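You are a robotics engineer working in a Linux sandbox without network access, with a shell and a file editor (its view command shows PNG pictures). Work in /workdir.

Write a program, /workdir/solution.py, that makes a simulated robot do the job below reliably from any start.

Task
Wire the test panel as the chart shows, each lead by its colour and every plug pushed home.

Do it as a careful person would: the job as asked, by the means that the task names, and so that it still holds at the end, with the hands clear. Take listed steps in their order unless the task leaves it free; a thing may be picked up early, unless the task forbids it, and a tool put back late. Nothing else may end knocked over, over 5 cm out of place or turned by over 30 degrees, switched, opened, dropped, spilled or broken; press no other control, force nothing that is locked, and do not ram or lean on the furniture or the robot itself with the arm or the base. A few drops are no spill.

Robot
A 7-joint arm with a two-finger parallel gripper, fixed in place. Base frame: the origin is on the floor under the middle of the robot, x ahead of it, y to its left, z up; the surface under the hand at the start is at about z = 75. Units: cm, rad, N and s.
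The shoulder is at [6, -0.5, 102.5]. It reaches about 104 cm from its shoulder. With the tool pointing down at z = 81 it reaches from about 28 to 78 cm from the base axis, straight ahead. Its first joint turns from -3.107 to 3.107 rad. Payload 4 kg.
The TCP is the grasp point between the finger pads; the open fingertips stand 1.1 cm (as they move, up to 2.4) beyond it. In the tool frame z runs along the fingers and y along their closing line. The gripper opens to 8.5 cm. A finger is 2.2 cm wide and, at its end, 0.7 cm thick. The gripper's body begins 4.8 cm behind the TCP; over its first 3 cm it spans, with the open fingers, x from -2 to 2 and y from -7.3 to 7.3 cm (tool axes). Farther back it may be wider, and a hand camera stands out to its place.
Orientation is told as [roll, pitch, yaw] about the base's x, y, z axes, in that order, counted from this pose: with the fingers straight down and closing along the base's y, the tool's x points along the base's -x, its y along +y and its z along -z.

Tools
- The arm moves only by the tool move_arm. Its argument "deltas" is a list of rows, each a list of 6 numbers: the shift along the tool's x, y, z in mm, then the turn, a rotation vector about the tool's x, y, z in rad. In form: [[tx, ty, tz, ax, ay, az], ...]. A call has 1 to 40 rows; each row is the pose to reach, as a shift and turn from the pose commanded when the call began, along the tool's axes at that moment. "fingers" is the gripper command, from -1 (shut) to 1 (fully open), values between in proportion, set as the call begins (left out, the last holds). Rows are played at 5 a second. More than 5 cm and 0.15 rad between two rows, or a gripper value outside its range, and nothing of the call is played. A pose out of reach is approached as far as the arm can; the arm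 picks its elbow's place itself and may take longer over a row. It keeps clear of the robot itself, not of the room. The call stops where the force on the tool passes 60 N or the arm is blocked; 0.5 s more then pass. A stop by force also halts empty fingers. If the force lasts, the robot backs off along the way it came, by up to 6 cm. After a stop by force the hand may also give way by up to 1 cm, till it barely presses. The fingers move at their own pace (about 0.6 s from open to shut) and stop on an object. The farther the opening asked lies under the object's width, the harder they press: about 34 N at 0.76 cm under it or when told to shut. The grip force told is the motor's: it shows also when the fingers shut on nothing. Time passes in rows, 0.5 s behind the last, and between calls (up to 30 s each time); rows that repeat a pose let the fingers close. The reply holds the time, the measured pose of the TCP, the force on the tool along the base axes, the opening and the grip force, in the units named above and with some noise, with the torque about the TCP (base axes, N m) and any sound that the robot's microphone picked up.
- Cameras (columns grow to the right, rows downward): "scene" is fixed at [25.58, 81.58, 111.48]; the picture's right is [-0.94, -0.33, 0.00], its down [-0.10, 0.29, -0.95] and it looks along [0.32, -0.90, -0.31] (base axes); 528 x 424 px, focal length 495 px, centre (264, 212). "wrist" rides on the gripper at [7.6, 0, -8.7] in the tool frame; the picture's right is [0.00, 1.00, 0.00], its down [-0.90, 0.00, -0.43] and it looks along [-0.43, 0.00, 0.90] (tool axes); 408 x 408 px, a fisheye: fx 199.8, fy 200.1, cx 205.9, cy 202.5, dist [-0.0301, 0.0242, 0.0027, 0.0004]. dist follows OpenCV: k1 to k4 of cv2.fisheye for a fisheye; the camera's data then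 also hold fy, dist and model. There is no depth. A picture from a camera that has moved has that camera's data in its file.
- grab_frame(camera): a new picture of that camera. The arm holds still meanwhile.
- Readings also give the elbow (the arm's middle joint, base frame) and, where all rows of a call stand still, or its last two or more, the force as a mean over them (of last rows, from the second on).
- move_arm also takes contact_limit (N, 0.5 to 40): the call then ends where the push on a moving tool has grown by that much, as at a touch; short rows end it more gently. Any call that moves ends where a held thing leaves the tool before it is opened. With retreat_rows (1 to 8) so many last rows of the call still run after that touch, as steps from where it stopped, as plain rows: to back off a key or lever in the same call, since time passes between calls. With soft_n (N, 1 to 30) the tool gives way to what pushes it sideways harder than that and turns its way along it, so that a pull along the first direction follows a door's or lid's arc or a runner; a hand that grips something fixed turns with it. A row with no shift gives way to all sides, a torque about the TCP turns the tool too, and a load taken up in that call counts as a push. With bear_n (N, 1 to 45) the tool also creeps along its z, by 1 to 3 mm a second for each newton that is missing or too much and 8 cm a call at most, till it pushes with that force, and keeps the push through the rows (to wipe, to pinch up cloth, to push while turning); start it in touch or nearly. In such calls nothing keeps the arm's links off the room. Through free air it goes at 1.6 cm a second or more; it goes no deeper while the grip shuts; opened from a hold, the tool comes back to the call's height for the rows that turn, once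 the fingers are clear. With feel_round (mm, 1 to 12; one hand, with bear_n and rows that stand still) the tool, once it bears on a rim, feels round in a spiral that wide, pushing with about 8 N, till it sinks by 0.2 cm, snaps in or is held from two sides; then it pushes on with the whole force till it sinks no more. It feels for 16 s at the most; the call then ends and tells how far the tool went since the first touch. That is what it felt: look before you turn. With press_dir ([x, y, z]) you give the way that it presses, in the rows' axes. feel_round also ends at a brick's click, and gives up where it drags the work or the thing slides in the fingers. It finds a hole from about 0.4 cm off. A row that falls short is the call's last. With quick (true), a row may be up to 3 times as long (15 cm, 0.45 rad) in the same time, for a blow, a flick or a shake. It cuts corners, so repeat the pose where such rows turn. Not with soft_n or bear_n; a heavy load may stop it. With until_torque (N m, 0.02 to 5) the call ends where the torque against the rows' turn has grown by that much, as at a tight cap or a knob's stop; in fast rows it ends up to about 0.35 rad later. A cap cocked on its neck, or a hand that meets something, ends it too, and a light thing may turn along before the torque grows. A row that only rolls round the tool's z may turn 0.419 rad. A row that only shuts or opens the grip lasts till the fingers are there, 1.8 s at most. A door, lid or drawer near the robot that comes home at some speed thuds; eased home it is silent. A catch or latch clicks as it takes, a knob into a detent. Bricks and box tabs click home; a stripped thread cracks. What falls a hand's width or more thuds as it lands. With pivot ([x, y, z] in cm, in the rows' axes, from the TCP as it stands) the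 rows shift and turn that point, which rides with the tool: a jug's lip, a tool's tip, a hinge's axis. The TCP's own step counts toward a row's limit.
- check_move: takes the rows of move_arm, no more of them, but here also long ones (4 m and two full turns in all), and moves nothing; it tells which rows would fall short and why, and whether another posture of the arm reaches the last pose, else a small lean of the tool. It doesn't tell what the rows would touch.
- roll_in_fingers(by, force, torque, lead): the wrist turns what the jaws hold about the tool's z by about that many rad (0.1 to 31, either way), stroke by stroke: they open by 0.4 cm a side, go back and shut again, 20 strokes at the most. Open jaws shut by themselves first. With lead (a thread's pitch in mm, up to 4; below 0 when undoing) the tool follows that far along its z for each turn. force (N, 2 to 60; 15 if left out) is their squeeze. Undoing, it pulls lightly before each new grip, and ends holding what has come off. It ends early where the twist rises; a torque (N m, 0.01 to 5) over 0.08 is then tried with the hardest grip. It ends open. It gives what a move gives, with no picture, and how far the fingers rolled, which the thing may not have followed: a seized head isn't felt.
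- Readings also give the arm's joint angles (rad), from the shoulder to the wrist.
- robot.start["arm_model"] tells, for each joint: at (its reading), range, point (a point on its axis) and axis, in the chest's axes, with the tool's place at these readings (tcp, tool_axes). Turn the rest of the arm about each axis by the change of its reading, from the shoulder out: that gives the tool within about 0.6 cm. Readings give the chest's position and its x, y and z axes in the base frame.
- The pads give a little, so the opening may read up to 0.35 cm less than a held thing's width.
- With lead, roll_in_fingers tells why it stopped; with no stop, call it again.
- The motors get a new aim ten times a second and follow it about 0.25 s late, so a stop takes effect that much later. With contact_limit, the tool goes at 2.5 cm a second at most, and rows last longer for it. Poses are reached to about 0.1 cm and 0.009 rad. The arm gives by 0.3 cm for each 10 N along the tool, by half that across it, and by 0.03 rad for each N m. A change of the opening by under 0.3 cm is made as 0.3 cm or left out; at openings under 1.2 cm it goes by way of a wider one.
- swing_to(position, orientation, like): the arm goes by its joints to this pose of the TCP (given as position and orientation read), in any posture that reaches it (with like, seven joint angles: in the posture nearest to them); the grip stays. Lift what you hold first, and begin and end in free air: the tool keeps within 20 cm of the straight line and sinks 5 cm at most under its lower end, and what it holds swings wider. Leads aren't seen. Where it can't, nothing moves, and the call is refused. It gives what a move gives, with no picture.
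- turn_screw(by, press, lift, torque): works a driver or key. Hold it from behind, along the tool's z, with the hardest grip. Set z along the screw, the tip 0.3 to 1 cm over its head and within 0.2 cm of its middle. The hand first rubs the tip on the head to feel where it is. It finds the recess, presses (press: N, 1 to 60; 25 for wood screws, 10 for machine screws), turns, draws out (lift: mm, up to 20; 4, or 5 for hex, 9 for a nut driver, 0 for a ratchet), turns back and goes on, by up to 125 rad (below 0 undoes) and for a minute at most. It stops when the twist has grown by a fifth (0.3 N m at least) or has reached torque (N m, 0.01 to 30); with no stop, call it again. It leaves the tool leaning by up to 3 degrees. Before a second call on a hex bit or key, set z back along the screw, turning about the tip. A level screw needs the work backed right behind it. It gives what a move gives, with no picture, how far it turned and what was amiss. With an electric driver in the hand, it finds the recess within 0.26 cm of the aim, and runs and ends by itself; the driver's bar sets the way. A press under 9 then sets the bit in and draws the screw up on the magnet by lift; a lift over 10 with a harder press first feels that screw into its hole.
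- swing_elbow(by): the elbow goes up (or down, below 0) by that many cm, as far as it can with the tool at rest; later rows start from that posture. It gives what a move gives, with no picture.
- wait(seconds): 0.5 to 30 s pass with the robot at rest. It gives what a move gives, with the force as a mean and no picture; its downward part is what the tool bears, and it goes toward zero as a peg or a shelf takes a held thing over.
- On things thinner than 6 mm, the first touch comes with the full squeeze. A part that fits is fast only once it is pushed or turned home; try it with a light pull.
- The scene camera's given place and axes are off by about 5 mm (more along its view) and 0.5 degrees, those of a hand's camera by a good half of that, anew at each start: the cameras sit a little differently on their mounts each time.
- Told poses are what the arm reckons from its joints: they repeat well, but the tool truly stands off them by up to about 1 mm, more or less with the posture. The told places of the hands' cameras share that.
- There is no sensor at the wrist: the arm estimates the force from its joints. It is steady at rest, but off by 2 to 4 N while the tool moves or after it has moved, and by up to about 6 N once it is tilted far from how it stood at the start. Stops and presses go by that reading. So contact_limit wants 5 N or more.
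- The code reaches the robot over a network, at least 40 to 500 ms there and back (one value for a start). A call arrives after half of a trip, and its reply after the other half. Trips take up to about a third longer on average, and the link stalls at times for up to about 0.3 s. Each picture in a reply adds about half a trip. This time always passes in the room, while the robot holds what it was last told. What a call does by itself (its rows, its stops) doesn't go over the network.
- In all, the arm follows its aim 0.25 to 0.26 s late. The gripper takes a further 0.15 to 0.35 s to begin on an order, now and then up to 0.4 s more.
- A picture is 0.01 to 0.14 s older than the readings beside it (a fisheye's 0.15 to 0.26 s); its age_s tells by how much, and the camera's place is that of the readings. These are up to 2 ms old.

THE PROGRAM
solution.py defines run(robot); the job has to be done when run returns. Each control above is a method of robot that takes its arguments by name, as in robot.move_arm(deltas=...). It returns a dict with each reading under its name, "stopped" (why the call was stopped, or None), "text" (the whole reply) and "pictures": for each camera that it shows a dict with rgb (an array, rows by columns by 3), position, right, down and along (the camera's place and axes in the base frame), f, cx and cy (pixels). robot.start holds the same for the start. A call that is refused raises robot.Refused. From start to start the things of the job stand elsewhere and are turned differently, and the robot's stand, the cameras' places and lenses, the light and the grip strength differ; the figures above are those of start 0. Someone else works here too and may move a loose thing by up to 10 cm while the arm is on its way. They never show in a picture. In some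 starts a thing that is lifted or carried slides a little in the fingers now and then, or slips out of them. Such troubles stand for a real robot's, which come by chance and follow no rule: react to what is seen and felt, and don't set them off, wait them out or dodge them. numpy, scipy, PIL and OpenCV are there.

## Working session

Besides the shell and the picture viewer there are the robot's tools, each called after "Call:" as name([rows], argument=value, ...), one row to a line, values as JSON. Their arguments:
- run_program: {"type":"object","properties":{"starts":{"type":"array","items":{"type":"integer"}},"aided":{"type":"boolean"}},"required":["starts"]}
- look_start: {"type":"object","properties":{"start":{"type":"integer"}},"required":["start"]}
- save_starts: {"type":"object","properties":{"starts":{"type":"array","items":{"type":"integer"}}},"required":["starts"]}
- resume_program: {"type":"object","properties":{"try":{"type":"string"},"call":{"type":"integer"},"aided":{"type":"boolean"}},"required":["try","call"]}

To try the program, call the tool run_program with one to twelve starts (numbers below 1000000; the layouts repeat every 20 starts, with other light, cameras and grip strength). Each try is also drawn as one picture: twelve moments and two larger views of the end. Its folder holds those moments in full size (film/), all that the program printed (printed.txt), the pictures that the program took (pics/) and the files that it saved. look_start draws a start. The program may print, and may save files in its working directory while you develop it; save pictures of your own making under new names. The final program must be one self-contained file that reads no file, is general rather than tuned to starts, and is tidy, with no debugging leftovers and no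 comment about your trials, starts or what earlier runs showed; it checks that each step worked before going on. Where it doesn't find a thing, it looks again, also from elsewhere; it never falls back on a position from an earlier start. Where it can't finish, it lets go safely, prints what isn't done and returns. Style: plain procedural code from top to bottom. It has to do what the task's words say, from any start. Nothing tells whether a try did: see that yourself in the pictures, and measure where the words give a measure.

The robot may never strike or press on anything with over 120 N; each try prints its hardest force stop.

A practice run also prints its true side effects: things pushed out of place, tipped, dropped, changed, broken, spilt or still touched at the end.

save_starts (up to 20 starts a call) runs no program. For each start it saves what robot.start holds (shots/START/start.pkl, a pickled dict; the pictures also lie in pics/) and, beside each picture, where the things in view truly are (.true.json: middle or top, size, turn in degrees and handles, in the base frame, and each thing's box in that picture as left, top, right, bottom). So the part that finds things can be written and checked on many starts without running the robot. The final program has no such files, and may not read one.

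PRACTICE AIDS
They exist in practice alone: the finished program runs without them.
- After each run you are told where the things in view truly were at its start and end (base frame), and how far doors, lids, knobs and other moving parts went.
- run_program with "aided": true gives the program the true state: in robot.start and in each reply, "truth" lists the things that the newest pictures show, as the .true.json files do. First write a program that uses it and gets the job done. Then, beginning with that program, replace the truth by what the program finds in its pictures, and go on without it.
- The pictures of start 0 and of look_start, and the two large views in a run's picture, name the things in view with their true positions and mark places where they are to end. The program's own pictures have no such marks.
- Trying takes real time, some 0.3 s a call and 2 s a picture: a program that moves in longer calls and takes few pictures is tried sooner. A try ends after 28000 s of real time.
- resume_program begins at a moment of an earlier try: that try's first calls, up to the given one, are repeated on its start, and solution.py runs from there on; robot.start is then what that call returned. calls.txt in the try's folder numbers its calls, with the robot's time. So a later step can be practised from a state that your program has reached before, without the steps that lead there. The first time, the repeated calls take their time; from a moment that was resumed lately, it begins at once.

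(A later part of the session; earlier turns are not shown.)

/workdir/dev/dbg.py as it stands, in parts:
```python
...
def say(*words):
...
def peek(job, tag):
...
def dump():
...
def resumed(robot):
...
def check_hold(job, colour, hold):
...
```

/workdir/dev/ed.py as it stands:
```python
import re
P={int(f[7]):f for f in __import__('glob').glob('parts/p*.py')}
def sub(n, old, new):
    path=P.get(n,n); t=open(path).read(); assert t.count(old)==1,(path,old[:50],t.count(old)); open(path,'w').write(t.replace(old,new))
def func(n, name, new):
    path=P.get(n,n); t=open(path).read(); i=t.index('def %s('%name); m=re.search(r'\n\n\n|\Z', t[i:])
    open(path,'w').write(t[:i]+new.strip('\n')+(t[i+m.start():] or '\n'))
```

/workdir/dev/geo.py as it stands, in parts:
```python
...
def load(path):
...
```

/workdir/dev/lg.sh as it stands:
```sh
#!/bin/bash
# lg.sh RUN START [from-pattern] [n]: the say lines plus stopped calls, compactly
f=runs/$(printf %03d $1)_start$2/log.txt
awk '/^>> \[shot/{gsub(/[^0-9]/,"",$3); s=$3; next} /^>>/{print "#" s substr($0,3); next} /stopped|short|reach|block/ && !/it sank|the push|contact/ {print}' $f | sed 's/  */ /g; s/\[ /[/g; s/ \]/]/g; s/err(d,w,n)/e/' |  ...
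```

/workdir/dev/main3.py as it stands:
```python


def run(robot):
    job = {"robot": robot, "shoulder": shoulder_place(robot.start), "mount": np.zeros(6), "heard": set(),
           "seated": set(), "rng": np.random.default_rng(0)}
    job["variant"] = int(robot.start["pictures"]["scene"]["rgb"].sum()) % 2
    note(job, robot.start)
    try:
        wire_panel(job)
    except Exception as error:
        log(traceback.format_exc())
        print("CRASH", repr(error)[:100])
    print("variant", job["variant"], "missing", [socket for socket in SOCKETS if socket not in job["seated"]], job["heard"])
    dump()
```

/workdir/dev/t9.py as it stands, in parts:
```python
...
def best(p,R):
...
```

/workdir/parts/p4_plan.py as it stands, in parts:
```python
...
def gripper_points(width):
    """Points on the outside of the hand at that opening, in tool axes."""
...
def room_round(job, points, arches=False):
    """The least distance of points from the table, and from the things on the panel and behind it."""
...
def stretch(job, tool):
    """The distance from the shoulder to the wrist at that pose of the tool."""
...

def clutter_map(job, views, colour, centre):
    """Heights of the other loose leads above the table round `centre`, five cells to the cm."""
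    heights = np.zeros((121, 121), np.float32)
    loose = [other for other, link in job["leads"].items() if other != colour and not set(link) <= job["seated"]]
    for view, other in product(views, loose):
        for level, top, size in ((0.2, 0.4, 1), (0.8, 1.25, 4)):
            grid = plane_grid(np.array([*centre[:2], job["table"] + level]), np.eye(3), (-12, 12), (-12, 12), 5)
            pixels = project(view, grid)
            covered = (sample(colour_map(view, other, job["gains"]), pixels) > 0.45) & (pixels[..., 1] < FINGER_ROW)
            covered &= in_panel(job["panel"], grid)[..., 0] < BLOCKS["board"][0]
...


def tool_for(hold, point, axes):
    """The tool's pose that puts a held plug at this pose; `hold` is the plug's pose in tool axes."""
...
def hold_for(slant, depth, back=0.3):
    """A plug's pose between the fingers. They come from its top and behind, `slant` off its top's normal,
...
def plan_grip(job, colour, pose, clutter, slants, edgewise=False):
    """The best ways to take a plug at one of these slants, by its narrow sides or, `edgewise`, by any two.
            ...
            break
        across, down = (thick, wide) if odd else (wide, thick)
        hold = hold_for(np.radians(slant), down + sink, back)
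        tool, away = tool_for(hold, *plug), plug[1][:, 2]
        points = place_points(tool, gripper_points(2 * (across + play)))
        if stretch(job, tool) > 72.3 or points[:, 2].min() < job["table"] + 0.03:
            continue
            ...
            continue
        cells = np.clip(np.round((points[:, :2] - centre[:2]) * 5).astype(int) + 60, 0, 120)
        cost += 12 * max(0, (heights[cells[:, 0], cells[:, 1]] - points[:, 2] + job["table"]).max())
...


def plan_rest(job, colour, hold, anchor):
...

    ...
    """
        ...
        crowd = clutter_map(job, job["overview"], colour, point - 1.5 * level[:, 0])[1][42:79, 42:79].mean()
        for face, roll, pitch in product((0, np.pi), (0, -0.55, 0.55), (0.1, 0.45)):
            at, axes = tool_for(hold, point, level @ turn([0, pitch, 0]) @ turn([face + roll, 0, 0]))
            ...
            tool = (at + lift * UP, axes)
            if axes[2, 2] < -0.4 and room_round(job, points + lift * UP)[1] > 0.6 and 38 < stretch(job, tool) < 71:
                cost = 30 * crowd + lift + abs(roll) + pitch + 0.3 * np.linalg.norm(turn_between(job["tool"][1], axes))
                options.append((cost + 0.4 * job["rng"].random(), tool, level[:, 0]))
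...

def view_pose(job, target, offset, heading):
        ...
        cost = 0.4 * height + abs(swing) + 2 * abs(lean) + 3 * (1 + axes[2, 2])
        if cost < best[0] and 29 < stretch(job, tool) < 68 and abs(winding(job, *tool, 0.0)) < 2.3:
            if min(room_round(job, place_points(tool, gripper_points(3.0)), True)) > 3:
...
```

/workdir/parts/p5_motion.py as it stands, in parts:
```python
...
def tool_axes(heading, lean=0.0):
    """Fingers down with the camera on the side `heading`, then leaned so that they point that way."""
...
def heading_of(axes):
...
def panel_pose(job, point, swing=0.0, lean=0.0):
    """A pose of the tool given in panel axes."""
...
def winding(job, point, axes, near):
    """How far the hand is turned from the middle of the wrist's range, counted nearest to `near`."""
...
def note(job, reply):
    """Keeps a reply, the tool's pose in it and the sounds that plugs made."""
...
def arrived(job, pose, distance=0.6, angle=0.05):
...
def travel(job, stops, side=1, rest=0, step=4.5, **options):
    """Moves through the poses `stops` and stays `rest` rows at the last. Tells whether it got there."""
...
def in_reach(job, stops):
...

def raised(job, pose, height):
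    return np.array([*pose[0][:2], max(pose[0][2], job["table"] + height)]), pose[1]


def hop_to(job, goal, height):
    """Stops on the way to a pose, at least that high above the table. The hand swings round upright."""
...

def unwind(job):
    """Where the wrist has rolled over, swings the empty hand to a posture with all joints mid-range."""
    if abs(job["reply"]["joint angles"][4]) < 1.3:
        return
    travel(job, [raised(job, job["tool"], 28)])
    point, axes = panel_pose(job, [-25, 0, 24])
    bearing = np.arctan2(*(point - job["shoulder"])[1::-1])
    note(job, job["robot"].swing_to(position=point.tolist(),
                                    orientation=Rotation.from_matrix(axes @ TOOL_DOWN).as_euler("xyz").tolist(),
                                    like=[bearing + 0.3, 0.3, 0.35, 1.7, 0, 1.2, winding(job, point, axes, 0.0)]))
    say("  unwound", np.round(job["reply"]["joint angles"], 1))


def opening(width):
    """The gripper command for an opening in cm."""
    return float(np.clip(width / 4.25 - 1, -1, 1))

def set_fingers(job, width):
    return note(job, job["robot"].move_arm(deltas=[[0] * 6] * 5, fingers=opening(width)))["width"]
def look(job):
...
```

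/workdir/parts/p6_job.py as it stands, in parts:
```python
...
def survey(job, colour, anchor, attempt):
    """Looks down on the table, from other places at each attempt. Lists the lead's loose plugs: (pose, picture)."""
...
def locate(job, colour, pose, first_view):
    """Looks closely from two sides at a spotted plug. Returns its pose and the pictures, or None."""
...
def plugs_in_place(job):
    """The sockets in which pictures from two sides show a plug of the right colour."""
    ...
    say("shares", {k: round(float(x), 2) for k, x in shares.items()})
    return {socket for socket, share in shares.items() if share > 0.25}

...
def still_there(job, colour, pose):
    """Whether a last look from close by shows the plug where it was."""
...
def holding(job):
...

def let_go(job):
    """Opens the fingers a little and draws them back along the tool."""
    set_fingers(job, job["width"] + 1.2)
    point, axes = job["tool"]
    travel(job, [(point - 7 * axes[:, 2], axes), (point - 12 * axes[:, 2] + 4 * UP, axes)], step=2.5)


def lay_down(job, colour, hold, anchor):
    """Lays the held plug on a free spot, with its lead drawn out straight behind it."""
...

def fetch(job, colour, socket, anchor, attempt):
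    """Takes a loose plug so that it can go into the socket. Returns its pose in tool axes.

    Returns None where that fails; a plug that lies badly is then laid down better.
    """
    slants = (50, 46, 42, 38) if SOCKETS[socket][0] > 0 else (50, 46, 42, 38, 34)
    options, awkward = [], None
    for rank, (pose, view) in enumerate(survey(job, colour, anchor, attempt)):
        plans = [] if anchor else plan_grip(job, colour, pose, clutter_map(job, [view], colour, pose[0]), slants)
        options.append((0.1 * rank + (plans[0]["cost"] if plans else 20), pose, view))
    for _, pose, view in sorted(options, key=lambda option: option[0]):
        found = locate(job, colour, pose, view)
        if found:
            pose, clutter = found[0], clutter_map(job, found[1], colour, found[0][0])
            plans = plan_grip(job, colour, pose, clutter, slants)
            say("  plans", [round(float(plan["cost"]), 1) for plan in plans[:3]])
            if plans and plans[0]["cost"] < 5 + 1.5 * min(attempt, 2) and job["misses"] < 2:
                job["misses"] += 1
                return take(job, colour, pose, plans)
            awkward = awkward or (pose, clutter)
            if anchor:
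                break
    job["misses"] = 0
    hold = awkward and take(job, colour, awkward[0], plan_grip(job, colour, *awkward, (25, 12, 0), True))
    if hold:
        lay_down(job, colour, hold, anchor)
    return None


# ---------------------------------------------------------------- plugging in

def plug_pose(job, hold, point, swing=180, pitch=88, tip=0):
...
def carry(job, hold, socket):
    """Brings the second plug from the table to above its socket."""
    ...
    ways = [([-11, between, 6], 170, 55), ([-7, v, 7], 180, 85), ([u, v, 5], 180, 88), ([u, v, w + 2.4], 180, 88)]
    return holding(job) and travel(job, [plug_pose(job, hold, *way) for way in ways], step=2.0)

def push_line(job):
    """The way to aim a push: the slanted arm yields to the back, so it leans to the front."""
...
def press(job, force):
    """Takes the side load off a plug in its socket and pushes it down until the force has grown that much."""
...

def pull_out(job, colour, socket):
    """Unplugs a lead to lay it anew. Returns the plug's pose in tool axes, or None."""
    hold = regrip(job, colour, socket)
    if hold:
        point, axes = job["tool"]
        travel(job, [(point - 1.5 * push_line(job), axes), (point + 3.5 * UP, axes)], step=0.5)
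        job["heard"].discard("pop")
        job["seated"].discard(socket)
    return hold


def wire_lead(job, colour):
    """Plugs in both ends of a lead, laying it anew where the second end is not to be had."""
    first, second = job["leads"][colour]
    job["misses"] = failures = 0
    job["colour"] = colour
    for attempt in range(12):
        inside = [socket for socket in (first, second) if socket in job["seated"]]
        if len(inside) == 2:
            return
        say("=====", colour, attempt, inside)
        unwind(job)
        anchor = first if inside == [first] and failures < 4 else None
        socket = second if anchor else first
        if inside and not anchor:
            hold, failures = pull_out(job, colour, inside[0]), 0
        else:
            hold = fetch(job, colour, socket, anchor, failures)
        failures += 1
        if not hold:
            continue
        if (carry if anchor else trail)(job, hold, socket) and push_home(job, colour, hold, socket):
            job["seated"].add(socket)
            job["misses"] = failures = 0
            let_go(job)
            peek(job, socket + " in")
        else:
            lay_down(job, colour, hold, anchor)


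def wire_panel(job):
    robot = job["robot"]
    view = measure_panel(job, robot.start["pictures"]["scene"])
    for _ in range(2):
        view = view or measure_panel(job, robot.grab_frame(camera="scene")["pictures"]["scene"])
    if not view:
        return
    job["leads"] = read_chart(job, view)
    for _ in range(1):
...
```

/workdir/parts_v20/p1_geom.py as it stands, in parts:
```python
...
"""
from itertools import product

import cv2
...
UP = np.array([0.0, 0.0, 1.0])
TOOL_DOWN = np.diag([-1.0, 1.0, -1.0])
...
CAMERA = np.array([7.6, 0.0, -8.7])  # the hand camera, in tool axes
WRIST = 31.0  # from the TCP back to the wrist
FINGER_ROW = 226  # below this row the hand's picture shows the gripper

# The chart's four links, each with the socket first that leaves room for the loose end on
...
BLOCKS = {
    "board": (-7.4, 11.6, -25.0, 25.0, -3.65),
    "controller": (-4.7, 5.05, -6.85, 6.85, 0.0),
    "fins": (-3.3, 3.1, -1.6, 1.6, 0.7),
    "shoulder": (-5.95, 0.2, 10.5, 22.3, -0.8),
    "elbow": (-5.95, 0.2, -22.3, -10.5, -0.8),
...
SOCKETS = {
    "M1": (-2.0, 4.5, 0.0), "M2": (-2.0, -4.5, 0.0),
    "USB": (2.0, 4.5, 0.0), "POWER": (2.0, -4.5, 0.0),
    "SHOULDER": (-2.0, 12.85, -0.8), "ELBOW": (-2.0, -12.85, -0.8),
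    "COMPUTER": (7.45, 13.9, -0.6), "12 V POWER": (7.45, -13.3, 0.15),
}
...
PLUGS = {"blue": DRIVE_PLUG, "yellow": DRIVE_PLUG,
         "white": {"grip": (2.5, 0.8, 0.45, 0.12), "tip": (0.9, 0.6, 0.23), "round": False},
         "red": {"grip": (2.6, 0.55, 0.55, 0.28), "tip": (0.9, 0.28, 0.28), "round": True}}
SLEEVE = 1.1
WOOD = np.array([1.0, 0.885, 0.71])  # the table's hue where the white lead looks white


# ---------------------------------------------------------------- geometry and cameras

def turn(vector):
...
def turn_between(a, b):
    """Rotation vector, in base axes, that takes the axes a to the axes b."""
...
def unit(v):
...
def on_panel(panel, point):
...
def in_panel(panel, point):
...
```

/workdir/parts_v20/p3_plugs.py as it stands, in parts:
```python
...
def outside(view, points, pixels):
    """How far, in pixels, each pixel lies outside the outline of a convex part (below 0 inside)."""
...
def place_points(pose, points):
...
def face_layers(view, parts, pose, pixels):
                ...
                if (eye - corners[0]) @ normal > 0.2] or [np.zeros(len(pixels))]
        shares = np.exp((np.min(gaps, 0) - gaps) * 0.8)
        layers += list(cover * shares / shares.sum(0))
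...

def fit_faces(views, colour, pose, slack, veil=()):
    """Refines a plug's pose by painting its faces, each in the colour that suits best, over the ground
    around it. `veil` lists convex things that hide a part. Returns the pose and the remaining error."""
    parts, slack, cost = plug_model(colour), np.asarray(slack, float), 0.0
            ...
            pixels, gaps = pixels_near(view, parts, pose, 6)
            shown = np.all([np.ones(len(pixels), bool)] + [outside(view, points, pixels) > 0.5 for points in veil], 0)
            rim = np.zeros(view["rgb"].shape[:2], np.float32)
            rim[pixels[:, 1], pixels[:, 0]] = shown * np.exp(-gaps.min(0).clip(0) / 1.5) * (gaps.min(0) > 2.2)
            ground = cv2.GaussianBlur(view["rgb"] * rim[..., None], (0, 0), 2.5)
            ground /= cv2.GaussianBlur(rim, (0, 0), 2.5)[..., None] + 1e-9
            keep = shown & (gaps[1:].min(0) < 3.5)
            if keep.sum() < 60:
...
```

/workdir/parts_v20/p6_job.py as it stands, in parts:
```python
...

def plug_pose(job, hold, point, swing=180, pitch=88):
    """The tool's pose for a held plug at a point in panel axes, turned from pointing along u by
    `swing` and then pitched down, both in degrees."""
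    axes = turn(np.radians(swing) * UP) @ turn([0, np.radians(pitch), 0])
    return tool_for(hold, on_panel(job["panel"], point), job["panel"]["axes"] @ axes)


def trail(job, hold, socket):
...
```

View /workdir/pics/a.png

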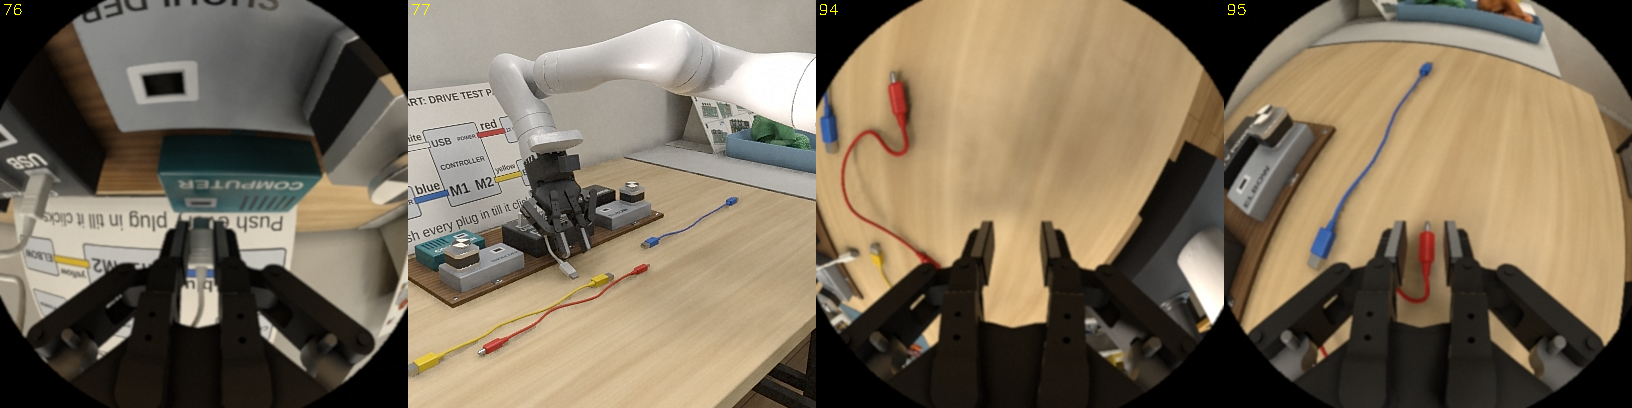

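```bash
cd /workdir && W=150 dev/lg.sh 22 15 | sed -n '/===== white 8/,/===== red 2/p' | grep -v faces | head -50; grep -n -B3 "gripped 1.55" runs/022_start15/log.txt | head -4 | cut -c1-200
```

```text
#76 ===== white 8 ['USB']
#78 ===== white 9 ['USB']
#79 ===== white 10 ['USB']
#80 ===== white 11 ['USB']
#80 ===== red 0 []
#82 spotted red 0.68 [-19.75 -3.3 -3.87]
#82 spotted red 0.66 [-20. 27.55 -3.87]
#84 plans [0.4, 0.7, 0.8]
#84 plan 0.42 open 2.4 slant 50 up 0.98 stretch 51.7
#85 confirm 0.99 0.24 [0.23 -0.12 -0.54]
#85 gripped 1.16 short [-0.06 -0.06 0.03]
#86 held [-20.2 -2.6 1.5] rpy [8. 9. -94.] e [-0.36 0.07 0.44] yaw -2.6 tilt -9.2 1.16
#86 [scene 87] hang t763 [-20.6 0.7 -2.2] y48 t8; [-26.9 4.3 22.] y82 t79;
#88 held [2.2 -4.5 2.7] rpy e [-0.4 0.07 0.46] yaw -8.7 tilt -9.2 1.12
#88 push POWER 4 [0.43 0.09 0.44] [0. -3. 6.] set() 17.5 [0.11 0.02] 
 t793.1 [0.83 -4.5 3.] [-0. -0.71 0.] F [0.5, 0.0, 1.5] w 1.12 q [0.23 0.78 0.28 1.81 0.74 -0.2 2.27] el 132.12 stopped in row 13: the force on the to
#88 press [0.78 -0. 0.16] [0. -0. 2.] set()
 t796.4 [0.83 -4.55 2.89] [0.01 -0.75 -0.] F [-0.1, 0.1, 3.2] w 1.08 q [0.29 0.81 0.38 1.84 0.67 -0.3 2.29] el 131.41 stopped in row 13: the force on 
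#88 press [0.89 -0.03 0.13] [-0. 0. 3.] set()
#89 held [2.2 -4.5 2.7] rpy e [0.42 0.03 0.4] yaw 1.0 tilt -32.8 1.12
#89 push POWER 7 [-0.38 0.36 -0.03] [-0. -2. 9.] set() 18.3 [0.14 -0.04] 
 t820.3 [-0.32 -4.19 2.89] [0.01 -0.7 -0.01] F [-2.0, 1.2, 3.7] w 1.08 q [0.27 0.78 0.32 1.84 0.77 -0.22 2.21] el 132.32 stopped in row 10: the force 
#89 press [-0.39 0.32 0.03] [-2. 1. 4.] set()
 t823.5 [-0.35 -4.19 2.84] [0.02 -0.74 -0.01] F [-1.7, 0.0, 4.6] w 1.08 q [0.32 0.8 0.4 1.87 0.71 -0.31 2.23] el 131.8 stopped in row 13: the force on
#89 press [-0.32 0.34 0.05] [-2. 0. 5.] set()
#89 lay down [-24. -11.35 -1.33] 1.08
 t845.8 [-24.01 -11.43 -0.37] [-0. 0.77 1.57] F [-0.8, -2.1, 0.7] w 1.08 q [0.83 0.97 0.69 1.87 0.27 0.72 -2.11] el 126.0 stopped in row 5: the force 
#89 [scene 90] laid down t850 [-26.4 2.6 -4.] y71 t90; [-23.3 -15.4 -3.7] y18 t90;
#89 ===== red 1 []
#92 spotted red 0.77 [-22.91 -16.51 -3.87]
#92 spotted red 0.62 [-26.92 3.17 -3.87]
#94 plans [0.4, 0.7, 0.8]
#94 plan 0.4 open 2.4 slant 50 up 1.0 stretch 37.71
#95 confirm 0.99 0.04 [-0.29 -0.04 1.14]
#95 gripped 1.55 short [-0.11 0.04 0.04]
#95 ===== red 2 []
477-   t875.1 [-23.8  -13.94  -0.99] [0.01 0.88 1.92] F [-0.5, -0.7, 0.1] w 2.39 q [ 1.    1.07  0.85  2.13  0.53  0.3  -2.2 ] el 122.21  
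478-   t876.9 [-23.78 -13.79  -1.95] [-0.01  0.87  1.9 ] F [-0.5, -1.7, 1.0] w 2.39 q [ 1.    1.1   0.84  2.13  0.52  0.28 -2.21] el 121.19  
479-   t879.0 [-23.78 -13.79  -1.95] [-0.01  0.87  1.9 ] F [-0.5, -1.5, 1.1] w 1.55 q [ 1.    1.1   0.84  2.13  0.52  0.28 -2.21] el 121.19  
480:>>   gripped 1.55 short [-0.11  0.04  0.04]
```

```bash
cd /workdir && cat > dev/m_a.py <<'E'


def run(robot):
    job = resumed(robot)
    look(job); peek(job, "x")
    point, axes = job["tool"]
    travel(job, [(point + 5 * UP, axes)], step=1.5)
    look(job); peek(job, "x")
    dump()
E
python3 dev/mk.py m_a 22_15 879.0
```

```text
runs/022_start15 ['333', '879.0', 's', 'move_arm'] 879.0
```

Call:
resume_program(try="runs/022_start15", call=333, aided=true)

```text
start 15: the program ran to its end; ended at 882 s after 6 calls; force stops 1, the hardest at 101 N; side effects: red drive lead b is still touched; picture: runs/023_start15/film.png
truly, at the start (base frame, cm): blue lead middle [57.5, -19.8, 75.4]; blue plug middle [57.2, -4.9, 75.6], turned 2.0 degrees; blue plug middle [58.1, -34.6, 75.6], turned 2.0 degrees; yellow lead middle [54.4, 26.7, 75.4]; yellow plug middle [54.6, 41.5, 75.6], turned -1.0 degrees; yellow plug middle [54.2, 11.9, 75.6], turned -1.0 degrees; white lead middle [60.1, -8.4, 75.3]; white plug middle [61.3, 6.2, 75.4], turned -5.0 degrees; white plug middle [59.6, -23.1, 75.4], turned 0.0 degrees; red lead middle [51.6, 19.0, 75.3]; red plug middle [51.5, 33.7, 75.5], turned 0.0 degrees; red plug middle [51.6, 4.3, 75.5], turned 0.0 degrees
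truly, at the end (base frame, cm): blue lead middle [57.5, -20.1, 75.4]; blue plug middle [57.2, -5.2, 75.6], turned 2.0 degrees; blue plug middle [58.3, -34.9, 75.6], turned 4.0 degrees; yellow lead middle [54.5, 26.5, 75.4]; yellow plug middle [54.6, 41.4, 75.6], turned -1.0 degrees; yellow plug middle [53.7, 11.7, 75.6], turned -6.0 degrees; white lead middle [68.3, 13.2, 83.3]; white plug middle [73.5, 11.3, 80.9], turned 90.0 degrees; white plug middle [60.1, 14.0, 76.3], turned 97.0 degrees; red lead middle [50.8, -0.1, 77.5]; red plug middle [45.9, 10.2, 75.5], turned 47.0 degrees; red plug middle [48.3, -8.5, 80.8], turned 19.0 degrees
```

```bash
cd /workdir && cat runs/023_start15/log.txt | cut -c1-200; python3 - <<'E'
import pickle,cv2,numpy as np
sh=pickle.load(open('runs/023_start15/shots.pkl','rb'))
ims=[cv2.resize(sh[i]['rgb'][170:370,106:306],None,fx=2.5,fy=2.5,interpolation=cv2.INTER_CUBIC) for i in (0,2)]
cv2.imwrite('pics/a.png',np.hstack(ims)[...,::-1])
E
```

```text
   t879.8 [-23.77 -13.82  -1.98] [-0.01  0.87  1.9 ] F [-0.5, -1.6, 1.0] w 1.55 q [ 1.    1.1   0.84  2.13  0.52  0.28 -2.21] el 121.21  
>> [shot 0]
>> [scene 1] x t880 [-26.4   2.6  -4. ] y71 t90; [-23.3 -15.4  -3.7] y18 t90;
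   t881.8 [-23.83 -13.79   3.01] [-0.01  0.87  1.9 ] F [-0.7, -0.8, 1.2] w 1.55 q [ 1.01  0.95  0.87  2.14  0.57  0.37 -2.17] el 126.61  
>> [shot 2]
>> [scene 3] x t882 [-25.7   3.4  -4. ] y46 t90; [-23.3 -15.3   1.3] y18 t90;
```

View /workdir/pics/a.png

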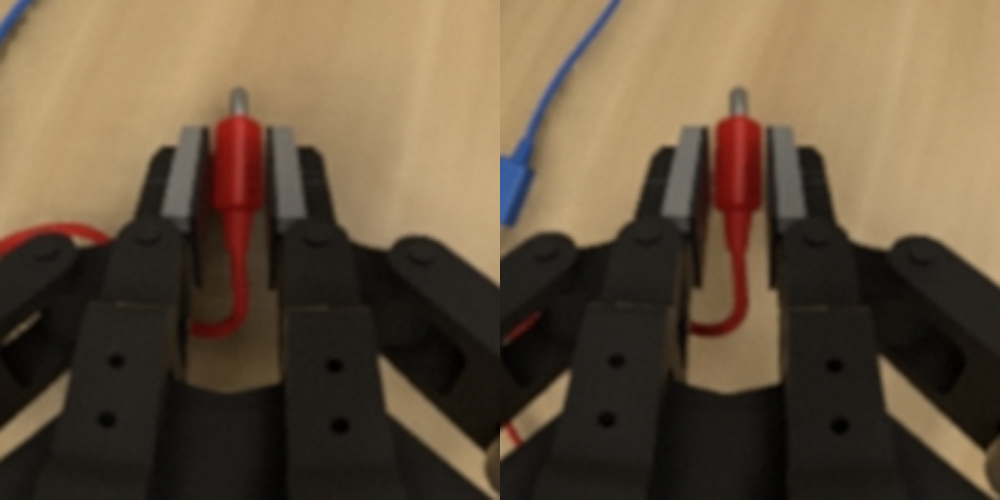

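```bash
cd /workdir && grep -A6 "===== white 11" runs/022_start15/log.txt | cut -c1-250; grep -A3 -E "===== red (5|6)" runs/022_start1/log.txt | cut -c1-250;  grep -A12 "===== yellow 0" runs/022_start14/log.txt | grep -v faces| cut -c1-200 | tail -4; grep -c reach runs/022_start14/log.txt; grep reach runs/022_start14/log.txt | head -3
```

```text
>> ===== white 11 ['USB']
   t726.2 [-13.01   5.62   7.13] [ 0.01  0.68 -0.29] F [-1.3, 0.2, -1.3] w 2.8 q [ 0.03  1.29 -0.35  0.42  0.01  2.05  2.61] el 114.19  
>> ===== red 0 []
   t727.5 [-13.16   5.6    8.19] [ 0.02  0.67 -0.28] F [-1.1, 0.1, -0.6] w 3.08 q [ 0.03  1.27 -0.35  0.44  0.    2.05  2.61] el 115.2  
>> [shot 81]
   t729.1 [-13.22   5.55   9.14] [ 0.02  0.66 -0.29] F [-0.8, -0.2, -1.5] w 3.08 q [ 0.    1.25 -0.45  0.46  0.08  2.04  2.58] el 115.89  
>> [shot 82]
>> ===== red 5 ['POWER']
   t960.2 [-13.69  -3.73   4.58] [ 0.02  0.69 -0.18] F [-0.7, 1.9, -1.6] w 2.99 q [ 0.07  1.34 -0.34  0.41  0.05  2.05  2.7 ] el 112.41  
>> [shot 101]
>> ===== red 6 ['POWER']
   t962.0 [-13.84  -3.73   5.9 ] [ 0.02  0.69 -0.18] F [0.0, 2.6, -0.9] w 2.99 q [ 0.06  1.31 -0.34  0.43  0.04  2.05  2.7 ] el 113.49  
>> [shot 102]
>> ===== red 7 ['POWER']
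>>   spotted yellow 0.26 [-8.59 24.76 -3.82]
   t760.0 [-11.16  -7.4   13.62] [ 0.   -0.26 -2.88] F [-0.4, 0.5, 1.0] w 3.0 q [ 0.59  0.84  0.52  1.04 -0.35  1.6   0.12] el 130.19  
>> [shot 91]
   t765.5 [-14.07   1.95   5.14] [-0.   -0.4  -0.52] F [-0.6, -0.5, 1.0] w 3.0 q [0.88 0.7  0.18 1.62 0.4  0.74 1.58] el 134.52  
20
>>   reach row 9, 10, 11 (row 9: joint 6, 7 at its end (1 is at the shoulder); shor
>>   reach row 9, 10, 11 (row 9: joint 6, 7 at its end (1 is at the shoulder); shor
>>   reach row 9, 10, 11 (row 9: joint 6, 7 at its end (1 is at the shoulder); shor
```

```bash
cd /workdir && sed -n '/^def push_line/,/^def regrip/p;/^def press/,/^def regrip/p' parts_v20/p6_job.py | awk '!s[$0]++'; grep -h shares runs/02[02]_start*/log.txt | cut -c1-170; grep -hE ">>   (push|press)" runs/020_start*/log.txt | cut -c1-110 | grep -v snap | head -30
```

```text
def push_line(job):
    """The way to aim a push: the slanted arm yields to the back, so it leans to the front."""
    return job["panel"]["axes"] @ unit(np.array([-0.25, 0, -1]))

def press(job, force):
    """Takes the side load off a plug in its socket and pushes it down with that force."""
    point, axes = job["aim"]
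    point = point + np.clip(np.array(job["reply"]["contact_force"]) * [0.04, 0.04, 0], -0.5, 0.5)
    travel(job, [(point, axes), (point + 3.0 * push_line(job), axes)], 1, step=0.25, contact_limit=force)
def push_home(job, colour, hold, socket):
    """Sets the plug on the socket, feels for the hole and pushes it in. Tells whether it clicked."""
    place, tip = np.array(SOCKETS[socket]), PLUGS[colour]["tip"][0]
    def offset():
        return in_panel(job["panel"], place_points(read_pose(job["reply"]), hold[0])) - place
    job["heard"].discard("snap")
    drift = np.zeros(3)
    for spiral in (4, 7):
        for height in (1.5, 0.4):
            travel(job, [plug_pose(job, hold, place + drift + [0.15, 0, tip + height])], 1, rest=2, step=1.0)
            drift[:2] += 0.8 * ([0.15, 0] - offset()[:2]) * (height > 1)
        if not holding(job) or np.linalg.norm(offset()[:2]) > 0.6:
            return False
        check_hold(job, colour, hold)
        t0 = job["reply"]["time"]
        note(job, job["robot"].move_arm(deltas=[[0] * 6] * 3, bear_n=24, feel_round=spiral,
                                        press_dir=(push_line(job) @ job["aim"][1]).tolist(),
                                        pivot=place_points(hold, [tip, 0, 0]).tolist()))
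        say("  push", socket, spiral, offset(), np.array(job["reply"]["contact_force"]) @ job["panel"]["axes"], job["heard"], job["reply"]["time"] - t0)
        if "snap" in job["heard"] or offset()[2] < tip - 0.15:
            press(job, 15 if "snap" in job["heard"] else 28)
            say("  press", offset(), np.array(job["reply"]["contact_force"]) @ job["panel"]["axes"], job["heard"])
        if "snap" in job["heard"]:
            return True
    return False
def regrip(job, colour, socket):
>> shares {'M1': 1.0, 'M2': 0.0, 'USB': 1.0, 'POWER': 1.0, 'SHOULDER': 1.0, 'ELBOW': 0.0, 'COMPUTER': 0.79, '12 V POWER': 1.0}
>> shares {'M1': 1.0, 'M2': 1.0, 'USB': 0.33, 'POWER': 1.0, 'SHOULDER': 1.0, 'ELBOW': 1.0, 'COMPUTER': 0.05, '12 V POWER': 0.96}
>> shares {'M1': 1.0, 'M2': 1.0, 'USB': 1.0, 'POWER': 1.0, 'SHOULDER': 1.0, 'ELBOW': 1.0, 'COMPUTER': 0.89, '12 V POWER': 0.98}
>> shares {'M1': 1.0, 'M2': 0.0, 'USB': 1.0, 'POWER': 1.0, 'SHOULDER': 1.0, 'ELBOW': 1.0, 'COMPUTER': 1.0, '12 V POWER': 1.0}
>> shares {'M1': 1.0, 'M2': 1.0, 'USB': 1.0, 'POWER': 1.0, 'SHOULDER': 1.0, 'ELBOW': 1.0, 'COMPUTER': 1.0, '12 V POWER': 1.0}
>> shares {'M1': 1.0, 'M2': 1.0, 'USB': 1.0, 'POWER': 1.0, 'SHOULDER': 1.0, 'ELBOW': 1.0, 'COMPUTER': 0.81, '12 V POWER': 1.0}
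>> shares {'M1': 1.0, 'M2': 0.0, 'USB': 1.0, 'POWER': 1.0, 'SHOULDER': 1.0, 'ELBOW': 0.0, 'COMPUTER': 0.11, '12 V POWER': 0.0}
>> shares {'M1': 1.0, 'M2': 1.0, 'USB': 1.0, 'POWER': 1.0, 'SHOULDER': 1.0, 'ELBOW': 0.0, 'COMPUTER': 0.97, '12 V POWER': 1.0}
>> shares {'M1': 1.0, 'M2': 0.0, 'USB': 1.0, 'POWER': 1.0, 'SHOULDER': 1.0, 'ELBOW': 1.0, 'COMPUTER': 0.14, '12 V POWER': 1.0}
>> shares {'M1': 1.0, 'M2': 1.0, 'USB': 1.0, 'POWER': 0.0, 'SHOULDER': 0.0, 'ELBOW': 1.0, 'COMPUTER': 0.11, '12 V POWER': 0.0}
>> shares {'M1': 1.0, 'M2': 1.0, 'USB': 1.0, 'POWER': 1.0, 'SHOULDER': 1.0, 'ELBOW': 1.0, 'COMPUTER': 0.11, '12 V POWER': 1.0}
>> shares {'M1': 1.0, 'M2': 0.0, 'USB': 1.0, 'POWER': 0.01, 'SHOULDER': 0.0, 'ELBOW': 0.0, 'COMPUTER': 0.09, '12 V POWER': 1.0}
>> shares {'M1': 1.0, 'M2': 1.0, 'USB': 1.0, 'POWER': 1.0, 'SHOULDER': 1.0, 'ELBOW': 0.0, 'COMPUTER': 0.86, '12 V POWER': 1.0}
>>   push USB 4 [0.34 0.39 1.03] [-7.2  -0.79 15.5 ] set() 17.5
>>   push USB 7 [0.09 0.53 0.98] [2.  0.8 6. ] set() 17.6
>>   push USB 4 [0.05 0.1  0.61] [-3.29 -2.11  8.8 ] set() 17.8
>>   push SHOULDER 4 [0.21 0.09 0.66] [-1.2 -0.   1.5] set() 6.6
>>   push ELBOW 4 [-0.24  0.21  1.61] [0.1 2.4 9.8] set() 17.2
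>>   push ELBOW 7 [0.38 0.74 1.31] [ 1.9 -0.9 14.1] set() 17.5
>>   push USB 4 [-0.78 -0.13  0.38] [4.79 7.91 5.3 ] set() 18.1
>>   press [-1.09 -0.11 -0.04] [-4.2 -3.   5.6] set()
>>   push USB 7 [-0.93  0.53 -0.2 ] [-2.  -0.7  2. ] set() 10.7
>>   press [-0.8   0.56 -0.14] [-1.6 -0.1  3.5] set()
>>   push USB 4 [-0.46  0.44  0.96] [-0.2  1.4  0.4] set() 8.8
>>   push POWER 4 [ 0.   -0.1   0.27] [-0.7  0.8  1.2] set() 6.9
>>   press [ 0.08 -0.09  0.2 ] [-0.1  0.3  3.8] set()
>>   push POWER 7 [-0.67 -0.05  0.31] [-6.61 -4.69 13.4 ] set() 17.9
>>   press [-0.66 -0.03 -0.25] [-1.2 -0.1  4.2] set()
>>   push SHOULDER 4 [ 0.02 -0.12  0.85] [0.51 4.7  7.3 ] set() 18.1
>>   press [ 0.18 -0.08 -0.18] [ 4.2  -0.01 27.6 ] set()
>>   push COMPUTER 4 [ 0.01 -0.82  0.72] [ 3.7  -1.19  4.2 ] set() 18.1
>>   press [ 0.25 -0.79 -0.33] [ 6.5   0.51 19.4 ] set()
>>   push COMPUTER 4 [-1.04 -0.14  0.07] [-5.8   1.52 15.9 ] set() 14.8
>>   press [-1.56 -0.14 -0.3 ] [-8.7  -1.47 40.6 ] set()
>>   push COMPUTER 7 [ 0.63 -0.12 -0.18] [-7.    0.52 13.6 ] set() 18.0
>>   press [ 0.61 -0.09 -0.21] [-5.8  -1.28  5.4 ] set()
```

```bash
cd /workdir && cp -r parts parts_v22 && cat > dev/e1.py <<'E'
import sys; sys.path.insert(0,'dev')
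from ed import *
sub(1,'WRIST = 31.0  # from the TCP back to the wrist\n','WRIST = 31.0  # from the TCP back to the wrist\nUPPER_ARM, FOREARM = 42.1, 31.4\n')
sub(1,'SLEEVE = 1.1\n','''SLEEVE = 1.1
# Ways to draw a lead to its first socket, each of which rolls the far plug differently: how far from
# the left it comes and the plug's swing (degrees), and how far left of the socket the cable is laid.
TRAILS = [(22, 168, 0.3), (-3, 183, -2.0), (13, 172, 0.0), (5, 180, 2.5), (30, 165, 0.0), (3, 185, -1.0), (13, 172, 1.5)]
''')
sub(3,'def fit_faces(views, colour, pose, slack, veil=()):','def fit_faces(views, colour, pose, slack):')
sub(3,'around it. `veil` lists convex things that hide a part. Returns the pose and the remaining error.','around it. Returns the pose and the remaining error.')
sub(3,'''            shown = np.all([np.ones(len(pixels), bool)] + [outside(view, points, pixels) > 0.5 for points in veil], 0)
''','')
sub(3,'= shown * np.exp(','= np.exp(')
sub(3,'keep = shown & (gaps[1:].min(0) < 3.5)','keep = gaps[1:].min(0) < 3.5')
sub(4,'def clutter_map(','''def strained(job, tool, margin=0.0):
    """Whether a pose of the tool needs a straight elbow or a fully bent wrist, or comes within `margin` of it."""
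    reach = stretch(job, tool)
    if reach > 72.3 - margin:
        return True
    along = (tool[0] - WRIST * tool[1][:, 2] - job["shoulder"]) / reach
    droop = np.arccos(np.clip((reach ** 2 + FOREARM ** 2 - UPPER_ARM ** 2) / (2 * reach * FOREARM), -1, 1))
    forearm = np.cos(droop) * along + np.sin(droop) * unit(along * along[2] - UP)
    return forearm @ tool[1][:, 2] < np.cos(2.0 - 0.05 * margin)


def eased(job, pose):
    """The pose with the tool turned upright as far as the arm needs to hold it at ease."""
    tilt = turn_between(pose[1], tool_axes(heading_of(pose[1])))
    poses = [(pose[0], turn(share * tilt) @ pose[1]) for share in np.linspace(0, 1, 9)]
    return next((pose for pose in poses if not strained(job, pose, 2.0)), poses[-1])


def clutter_map(''')
sub(4,'if stretch(job, tool) > 72.3 or points[:, 2].min() < job["table"] + 0.03:','if strained(job, tool) or points[:, 2].min() < job["table"] + 0.03:')
sub(4,'''        cells = np.clip(np.round((points[:, :2]''','''        points = np.concatenate([points, place_points(tool, gripper_points(2 * across + 0.3))])
        cells = np.clip(np.round((points[:, :2]''')
sub(4,'''        across, down = (thick, wide) if odd else (wide, thick)
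''','''        across, down = (thick, wide) if odd else (wide, thick)
        play = max(play, np.hypot(wide, thick) - across + 0.3)
''')
sub(4,'''            if axes[2, 2] < -0.4 and room_round(job, points + lift * UP)[1] > 0.6 and 38 < stretch(job, tool) < 71:
''','''            fits = room_round(job, points + lift * UP)[1] > 0.6 and stretch(job, tool) > 38
            if axes[2, 2] < -0.4 and fits and not strained(job, tool, 1.0):
''')
sub(4,'product((0, np.pi), (0, -0.55, 0.55), (0.1, 0.45))','product((0, np.pi), (0, -0.55, 0.55), (0.1, 0.45, 0.8))')
sub(4,'if cost < best[0] and 29 < stretch(job, tool) < 68 and abs(winding(job, *tool, 0.0)) < 2.3:','if cost < best[0] and stretch(job, tool) > 29 and not strained(job, tool, 4) and abs(winding(job, *tool, 0.0)) < 2.3:')
func(5,'raised','''
def raised(job, pose, height):
    return eased(job, (np.array([*pose[0][:2], max(pose[0][2], job["table"] + height)]), pose[1]))
''')
func(5,'unwind','''
def unwind(job):
    """Where the wrist has rolled over, swings the empty hand to a posture with all joints mid-range."""
    if abs(job["reply"]["joint angles"][4]) < 1.3:
        return
    travel(job, [raised(job, job["tool"], 28)])
    point, axes = panel_pose(job, [-25, 0, 24])
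    bearing = np.arctan2(*(point - job["shoulder"])[1::-1])
    orientation = Rotation.from_matrix(axes @ TOOL_DOWN).as_euler("xyz").tolist()
    posture = [bearing + 0.3, 0.3, 0.35, 1.7, 0, 1.2, winding(job, point, axes, 0.0)]
    if job["tool"][0][2] > job["table"] + 20:
        with suppress(job["robot"].Refused):
            note(job, job["robot"].swing_to(position=point.tolist(), orientation=orientation, like=posture))
    say("  unwound", np.round(job["reply"]["joint angles"], 1))
''')
sub(1,'from itertools import product\n','from contextlib import suppress\nfrom itertools import product\n')
func(5,'set_fingers','''
def set_fingers(job, width, rows=5):
    return note(job, job["robot"].move_arm(deltas=[[0] * 6] * rows, fingers=opening(width)))["width"]


def shut_gently(job, width):
    """Shuts the fingers on a thing of about that width, in steps, and rises off what gets under them."""
    load = job["reply"]["contact_force"][2]
    for gap in np.arange(job["reply"]["width"] - 0.4, max(width + 0.1, 1.3), -0.4):
        set_fingers(job, gap, 2)
        if job["reply"]["contact_force"][2] > load + 6:
            travel(job, [(job["tool"][0] + 0.15 * UP, job["tool"][1])])
    job["width"] = set_fingers(job, 0)
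''')
sub(6,'if share > 0.25}','if share > 0.5}')
func(6,'take','''
def square_grip(job, colour):
    """Whether the opening is that of a plug held by its narrow sides. A round-tipped one may be held any way."""
    _, wide, thick, _ = PLUGS[colour]["grip"]
    widest = np.hypot(wide, thick) if PLUGS[colour]["round"] else wide
    return 2 * wide - 0.2 < job["width"] < 2 * widest + 0.15


def take(job, colour, pose, plans, anyhow=False):
    """Grips a plug by the first of the plans that is in reach. Returns its pose in tool axes, or None."""
    for plan in plans:
        (point, axes), away = plan["tool"], plan["away"]
        way = hop_to(job, (point + 3 * away, axes), 14 if job["seated"] else 10)
        if in_reach(job, way + [(point, axes)]):
            break
    else:
        return None
    say("  plan", plan["cost"], "open", plan["opening"], "slant %.0f" % np.degrees(np.arccos(plan["hold"][1][0, 0])), "up", away[2], "stretch", stretch(job, plan["tool"]))
    if not travel(job, way, rest=3, fingers=opening(plan["opening"])) or not still_there(job, colour, pose):
        return None
    travel(job, [(point + away, axes)], step=1.0)
    travel(job, [(point, axes)], rest=2, step=0.25, contact_limit=8)
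    shut_gently(job, plan["width"])
    hold = ((plan["plug"] - job["tool"][0]) @ job["tool"][1] * [1, 0, 1], plan["hold"][1])
    say("  gripped", job["width"], "short", (job["tool"][0] - point) @ pose[1])
    good = 0.7 < job["width"] < 2.3 if anyhow else square_grip(job, colour) and (job["tool"][0] - point) @ away < 0.45
    if not good:
        set_fingers(job, plan["opening"])
        travel(job, [eased(job, (point + 5 * away, axes))])
        return None
    travel(job, [eased(job, (point + 2 * away + 3 * UP, axes))], step=1.5)
    check_hold(job, colour, hold)
    return hold
''')
func(6,'let_go','''
def let_go(job):
    """Opens the fingers a little and draws them back: over the panel along the tool, over the table upward."""
    set_fingers(job, job["width"] + 1.2)
    point, axes = job["tool"]
    back = -axes[:, 2] if in_panel(job["panel"], point)[0] > BLOCKS["board"][0] else 0.5 * UP
    travel(job, [eased(job, (point + 7 * back, axes)), eased(job, (point + 12 * back + 4 * UP, axes))], step=2.5)
''')
func(6,'fetch','''
def fetch(job, colour, socket, anchor, attempt):
    """Takes a loose plug so that it can go into the socket. Returns its pose in tool axes, or None.

    A free lead whose plugs both lie badly is laid down anew instead.
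    """
    slants = (50, 46, 42, 38) if SOCKETS[socket][0] > 0 else (50, 46, 42, 38, 34)
    options, awkward = [], None
    for rank, (pose, view) in enumerate(survey(job, colour, anchor, attempt)):
        plans = [] if anchor else plan_grip(job, colour, pose, clutter_map(job, [view], colour, pose[0]), slants)
        cost = plans[0]["cost"] if plans else 20
        options.append((0.1 * rank + cost + 30 * (np.linalg.norm(pose[0] - job["tried"]) < 2), pose, view))
    for _, pose, view in sorted(options, key=lambda option: option[0]):
        found = locate(job, colour, pose, view)
        if found:
            pose, clutter = found[0], clutter_map(job, found[1], colour, found[0][0])
            plans = plan_grip(job, colour, pose, clutter, slants)
            say("  plans", [round(float(plan["cost"]), 1) for plan in plans[:3]])
            if plans and plans[0]["cost"] < 6 + min(attempt, 2) and (anchor or job["misses"] % 3 < 2):
                job["tried"] = pose[0]
                return take(job, colour, pose, plans)
            if anchor:
                job["misses"] += 2
                return None
            awkward = awkward or (pose, clutter)
    hold = awkward and take(job, colour, awkward[0], plan_grip(job, colour, *awkward, (25, 12, 0), True), True)
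    if hold:
        lay_down(job, colour, hold, None)
        job["misses"] = -1
    return None
''')
func(6,'plug_pose','''
def plug_pose(job, hold, point, swing=180, pitch=88):
    """The tool's pose for a held plug at a point in panel axes. In degrees, the plug is turned by `swing`
    from pointing along u, and pitched down."""
    axes = turn(np.radians(swing) * UP) @ turn([0, np.radians(pitch), 0])
    return tool_for(hold, on_panel(job["panel"], point), job["panel"]["axes"] @ axes)
''')
func(6,'trail','''
def trail(job, hold, socket, way):
    """Lifts the whole lead and draws it to the socket in one of the TRAILS; its far plug stays on the table."""
    (u, v, w), (bearing, swing, aside) = SOCKETS[socket], way

    def stop(ahead, height, pitch):
        return plug_pose(job, hold, [ahead, v + aside + (u - ahead) * np.tan(np.radians(bearing)), height], swing, pitch)

    point, axes = job["tool"]
    start = in_panel(job["panel"], point)
    if start[0] > BLOCKS["board"][0] and abs(start[1]) < 20:
        lift = [plug_pose(job, hold, [-8, start[1], 13], 180, 70), stop(-20, 22, 50)]
    else:
        lift = [(point + 8 * UP, tool_axes(heading_of(axes))), plug_pose(job, hold, [-20, v + 12, 21], 90, 50)]
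    travel(job, lift + [eased(job, stop(-28, 22, 20))], rest=8, step=3)
    say("  trail", way)
    peek(job, "hang")
    stops = [stop(-24, 16, 25), stop(-17, 8, 40), stop(u - 6, 5, 75), stop(u, w + 4.5, 85), plug_pose(job, hold, [u, v, w + 2.4])]
    return holding(job) and travel(job, [eased(job, pose) for pose in stops], step=1.5)
''')
sub(6,'return holding(job) and travel(job, [plug_pose(job, hold, *way) for way in ways], step=2.0)','return holding(job) and travel(job, [eased(job, plug_pose(job, hold, *way)) for way in ways], step=2.0)')
func(6,'push_home','''
def push_home(job, colour, hold, socket):
    """Sets the plug on the socket, feels for the hole and pushes it in. Tells whether it clicked."""
    place, tip = np.array(SOCKETS[socket]), PLUGS[colour]["tip"][0]

    def offset():
        return in_panel(job["panel"], place_points(job["tool"], hold[0])) - place

    job["heard"].discard("snap")
    for spiral in (4, 7):
        for height in (0.7, 0.4):
            travel(job, [plug_pose(job, hold, place + [0.13, 0, tip + height])], rest=2, step=0.7)
        if not holding(job) or np.linalg.norm(offset()[:2]) > 0.6:
            return False
        check_hold(job, colour, hold)
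        t0, o0 = job["reply"]["time"], offset()
        note(job, job["robot"].move_arm(deltas=[[0] * 6] * 3, bear_n=24, feel_round=spiral,
                                        press_dir=(push_line(job) @ job["tool"][1]).tolist(),
                                        pivot=place_points(hold, [tip, 0, 0]).tolist()))
        say("  push", socket, spiral, offset(), np.round(np.array(job["reply"]["contact_force"]) @ job["panel"]["axes"]), job["heard"], job["reply"]["time"] - t0, o0[:2])
        if "snap" not in job["heard"] and offset()[2] < tip - 0.05:
            travel(job, [plug_pose(job, hold, place + [0.05, 0, offset()[2] + 0.1])], rest=2, step=0.2)
            press(job, 28)
            say("  press", offset(), np.round(np.array(job["reply"]["contact_force"]) @ job["panel"]["axes"]), job["heard"])
        if "snap" in job["heard"]:
            press(job, 12)
            return True
    return False
''')
func(6,'regrip','''
def regrip(job, colour, socket):
    """Grips the plug that sits in the socket. Returns its pose in tool axes, or None."""
    _, wide, thick, _ = PLUGS[colour]["grip"]
    hold = hold_for(np.radians(50), thick + 0.1, 0.5)
    point, axes = plug_pose(job, hold, SOCKETS[socket], 180, 90)
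    if not travel(job, hop_to(job, (point - 12 * axes[:, 2] + 2 * UP, axes), 18), fingers=opening(2.8)):
        return None
    travel(job, [(point - 4 * axes[:, 2], axes)], rest=2, step=2)
    travel(job, [(point, axes)], rest=2, step=0.5, contact_limit=10)
    shut_gently(job, 2 * wide)
    say("  regrip", socket, job["width"], job["tool"][0] - point)
    if arrived(job, (point, axes), 0.4):
        if square_grip(job, colour):
            return hold
        if job["width"] < 0.7:
            job["seated"].discard(socket)
    let_go(job)
    return None
''')
func(6,'pull_out','''
def pull_out(job, colour, socket):
    """Unplugs a lead to lay it anew. Returns the plug's pose in tool axes, or None."""
    hold = regrip(job, colour, socket)
    if not hold:
        return None
    point, axes = job["tool"]
    travel(job, [(point - 2.0 * push_line(job), axes)], step=0.25, contact_limit=35)
    say("  pulled", job["tool"][0] - point, job["heard"], job["reply"]["width"])
    if "pop" not in job["heard"] and job["tool"][0][2] < point[2] + 1.5:
        let_go(job)
        return None
    travel(job, [(point + 3.5 * UP, axes)], step=0.5)
    job["heard"].discard("pop")
    job["seated"].discard(socket)
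    return hold


def check_plugs(job):
    """Looks at the panel. Plugs that aren't seen, or all if one was heard to come loose, are felt and pressed."""
    unwind(job)
    doubtful = job["seated"] - plugs_in_place(job) or job["seated"] & set(SOCKETS if "pop" in job["heard"] else ())
    say("  doubtful", doubtful, job["heard"])
    job["heard"].discard("pop")
    for colour, link in job["leads"].items():
        for socket in doubtful.intersection(link):
            if regrip(job, colour, socket):
                press(job, 26)
                let_go(job)
''')
func(6,'wire_lead','''
def wire_lead(job, colour):
    """Plugs in both ends of a lead. Where the second end is not to be had, it unplugs the first and lays it anew."""
    link, trails, job["misses"] = job["leads"][colour], 0, 0
    job["colour"] = colour
    for attempt in range(20):
        if "pop" in job["heard"]:
            check_plugs(job)
        inside = [socket for socket in link if socket in job["seated"]]
        if len(inside) == 2:
            return
        say("=====", colour, attempt, inside)
        unwind(job)
        anchor = inside[0] if inside and job["misses"] < 3 else None
        socket = link[1] if anchor == link[0] else link[0]
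        if inside and not anchor:
            hold, job["misses"] = pull_out(job, colour, inside[0]), 0
        else:
            hold = fetch(job, colour, socket, anchor, job["misses"])
        job["misses"] += 1
        if not hold:
            continue
        if anchor:
            brought = carry(job, hold, socket)
        else:
            way = TRAILS[-1] if PLUGS[colour]["round"] and not trails else TRAILS[trails % len(TRAILS)]
            if job["variant"] and trails in (0, 2) and colour != "red":
                way = TRAILS[2 - trails]
            brought, trails = trail(job, hold, socket, way), trails + 1
        if brought and push_home(job, colour, hold, socket):
            job["seated"].add(socket)
            job["misses"] = 0
            let_go(job)
            peek(job, socket + " in")
        else:
            lay_down(job, colour, hold, anchor)
''')
sub(6,'''        unwind(job)
        job["seated"] &= plugs_in_place(job)
        if len(job["seated"]) == len(SOCKETS):''','''        check_plugs(job)
        if len(job["seated"]) == len(SOCKETS):''')
sub('dev/main3.py','"seated": set(),','"seated": set(), "tried": np.zeros(3),')
E
python3 dev/e1.py && cat > dev/m_a.py <<'E'


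def run(robot):
    job = resumed(robot)
    shut_gently(job, 1.6)
    look(job)
    dump()
E
python3 dev/mk.py m_a 22_15 48.9
```

```text
runs/022_start15 ['25', '48.9', 's', 'move_arm'] 48.9
```

Call:
resume_program(try="runs/022_start15", call=25, aided=true)

```text
start 15: the program ran to its end; ended at 61 s after 9 calls; force stops 0; side effects: white drive lead b is still touched; blue drive lead is still touched; picture: runs/024_start15/film.png
truly, at the start (base frame, cm): blue lead middle [57.5, -19.8, 75.4]; blue plug middle [57.2, -4.9, 75.6], turned 2.0 degrees; blue plug middle [58.1, -34.6, 75.6], turned 2.0 degrees; yellow lead middle [54.4, 26.7, 75.4]; yellow plug middle [54.6, 41.5, 75.6], turned -1.0 degrees; yellow plug middle [54.2, 11.9, 75.6], turned -1.0 degrees; white lead middle [60.1, -8.4, 75.3]; white plug middle [61.3, 6.2, 75.4], turned -5.0 degrees; white plug middle [59.6, -23.1, 75.4], turned 0.0 degrees; red lead middle [51.6, 19.0, 75.3]; red plug middle [51.5, 33.7, 75.5], turned 0.0 degrees; red plug middle [51.6, 4.3, 75.5], turned 0.0 degrees
truly, at the end (base frame, cm): blue lead middle [57.9, -19.4, 75.4]; blue plug middle [57.2, -4.7, 75.6], turned 0.0 degrees; blue plug middle [58.1, -34.1, 75.6], turned 0.0 degrees; yellow lead middle [54.4, 26.7, 75.4]; yellow plug middle [54.6, 41.5, 75.6], turned -1.0 degrees; yellow plug middle [54.2, 11.9, 75.6], turned -1.0 degrees; white lead middle [59.4, -10.3, 75.4]; white plug middle [61.5, 4.2, 75.4], turned -11.0 degrees; white plug middle [60.2, -24.8, 75.9], turned 24.0 degrees; red lead middle [51.6, 19.0, 75.3]; red plug middle [51.5, 33.7, 75.5], turned 0.0 degrees; red plug middle [51.6, 4.3, 75.5], turned 0.0 degrees
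```

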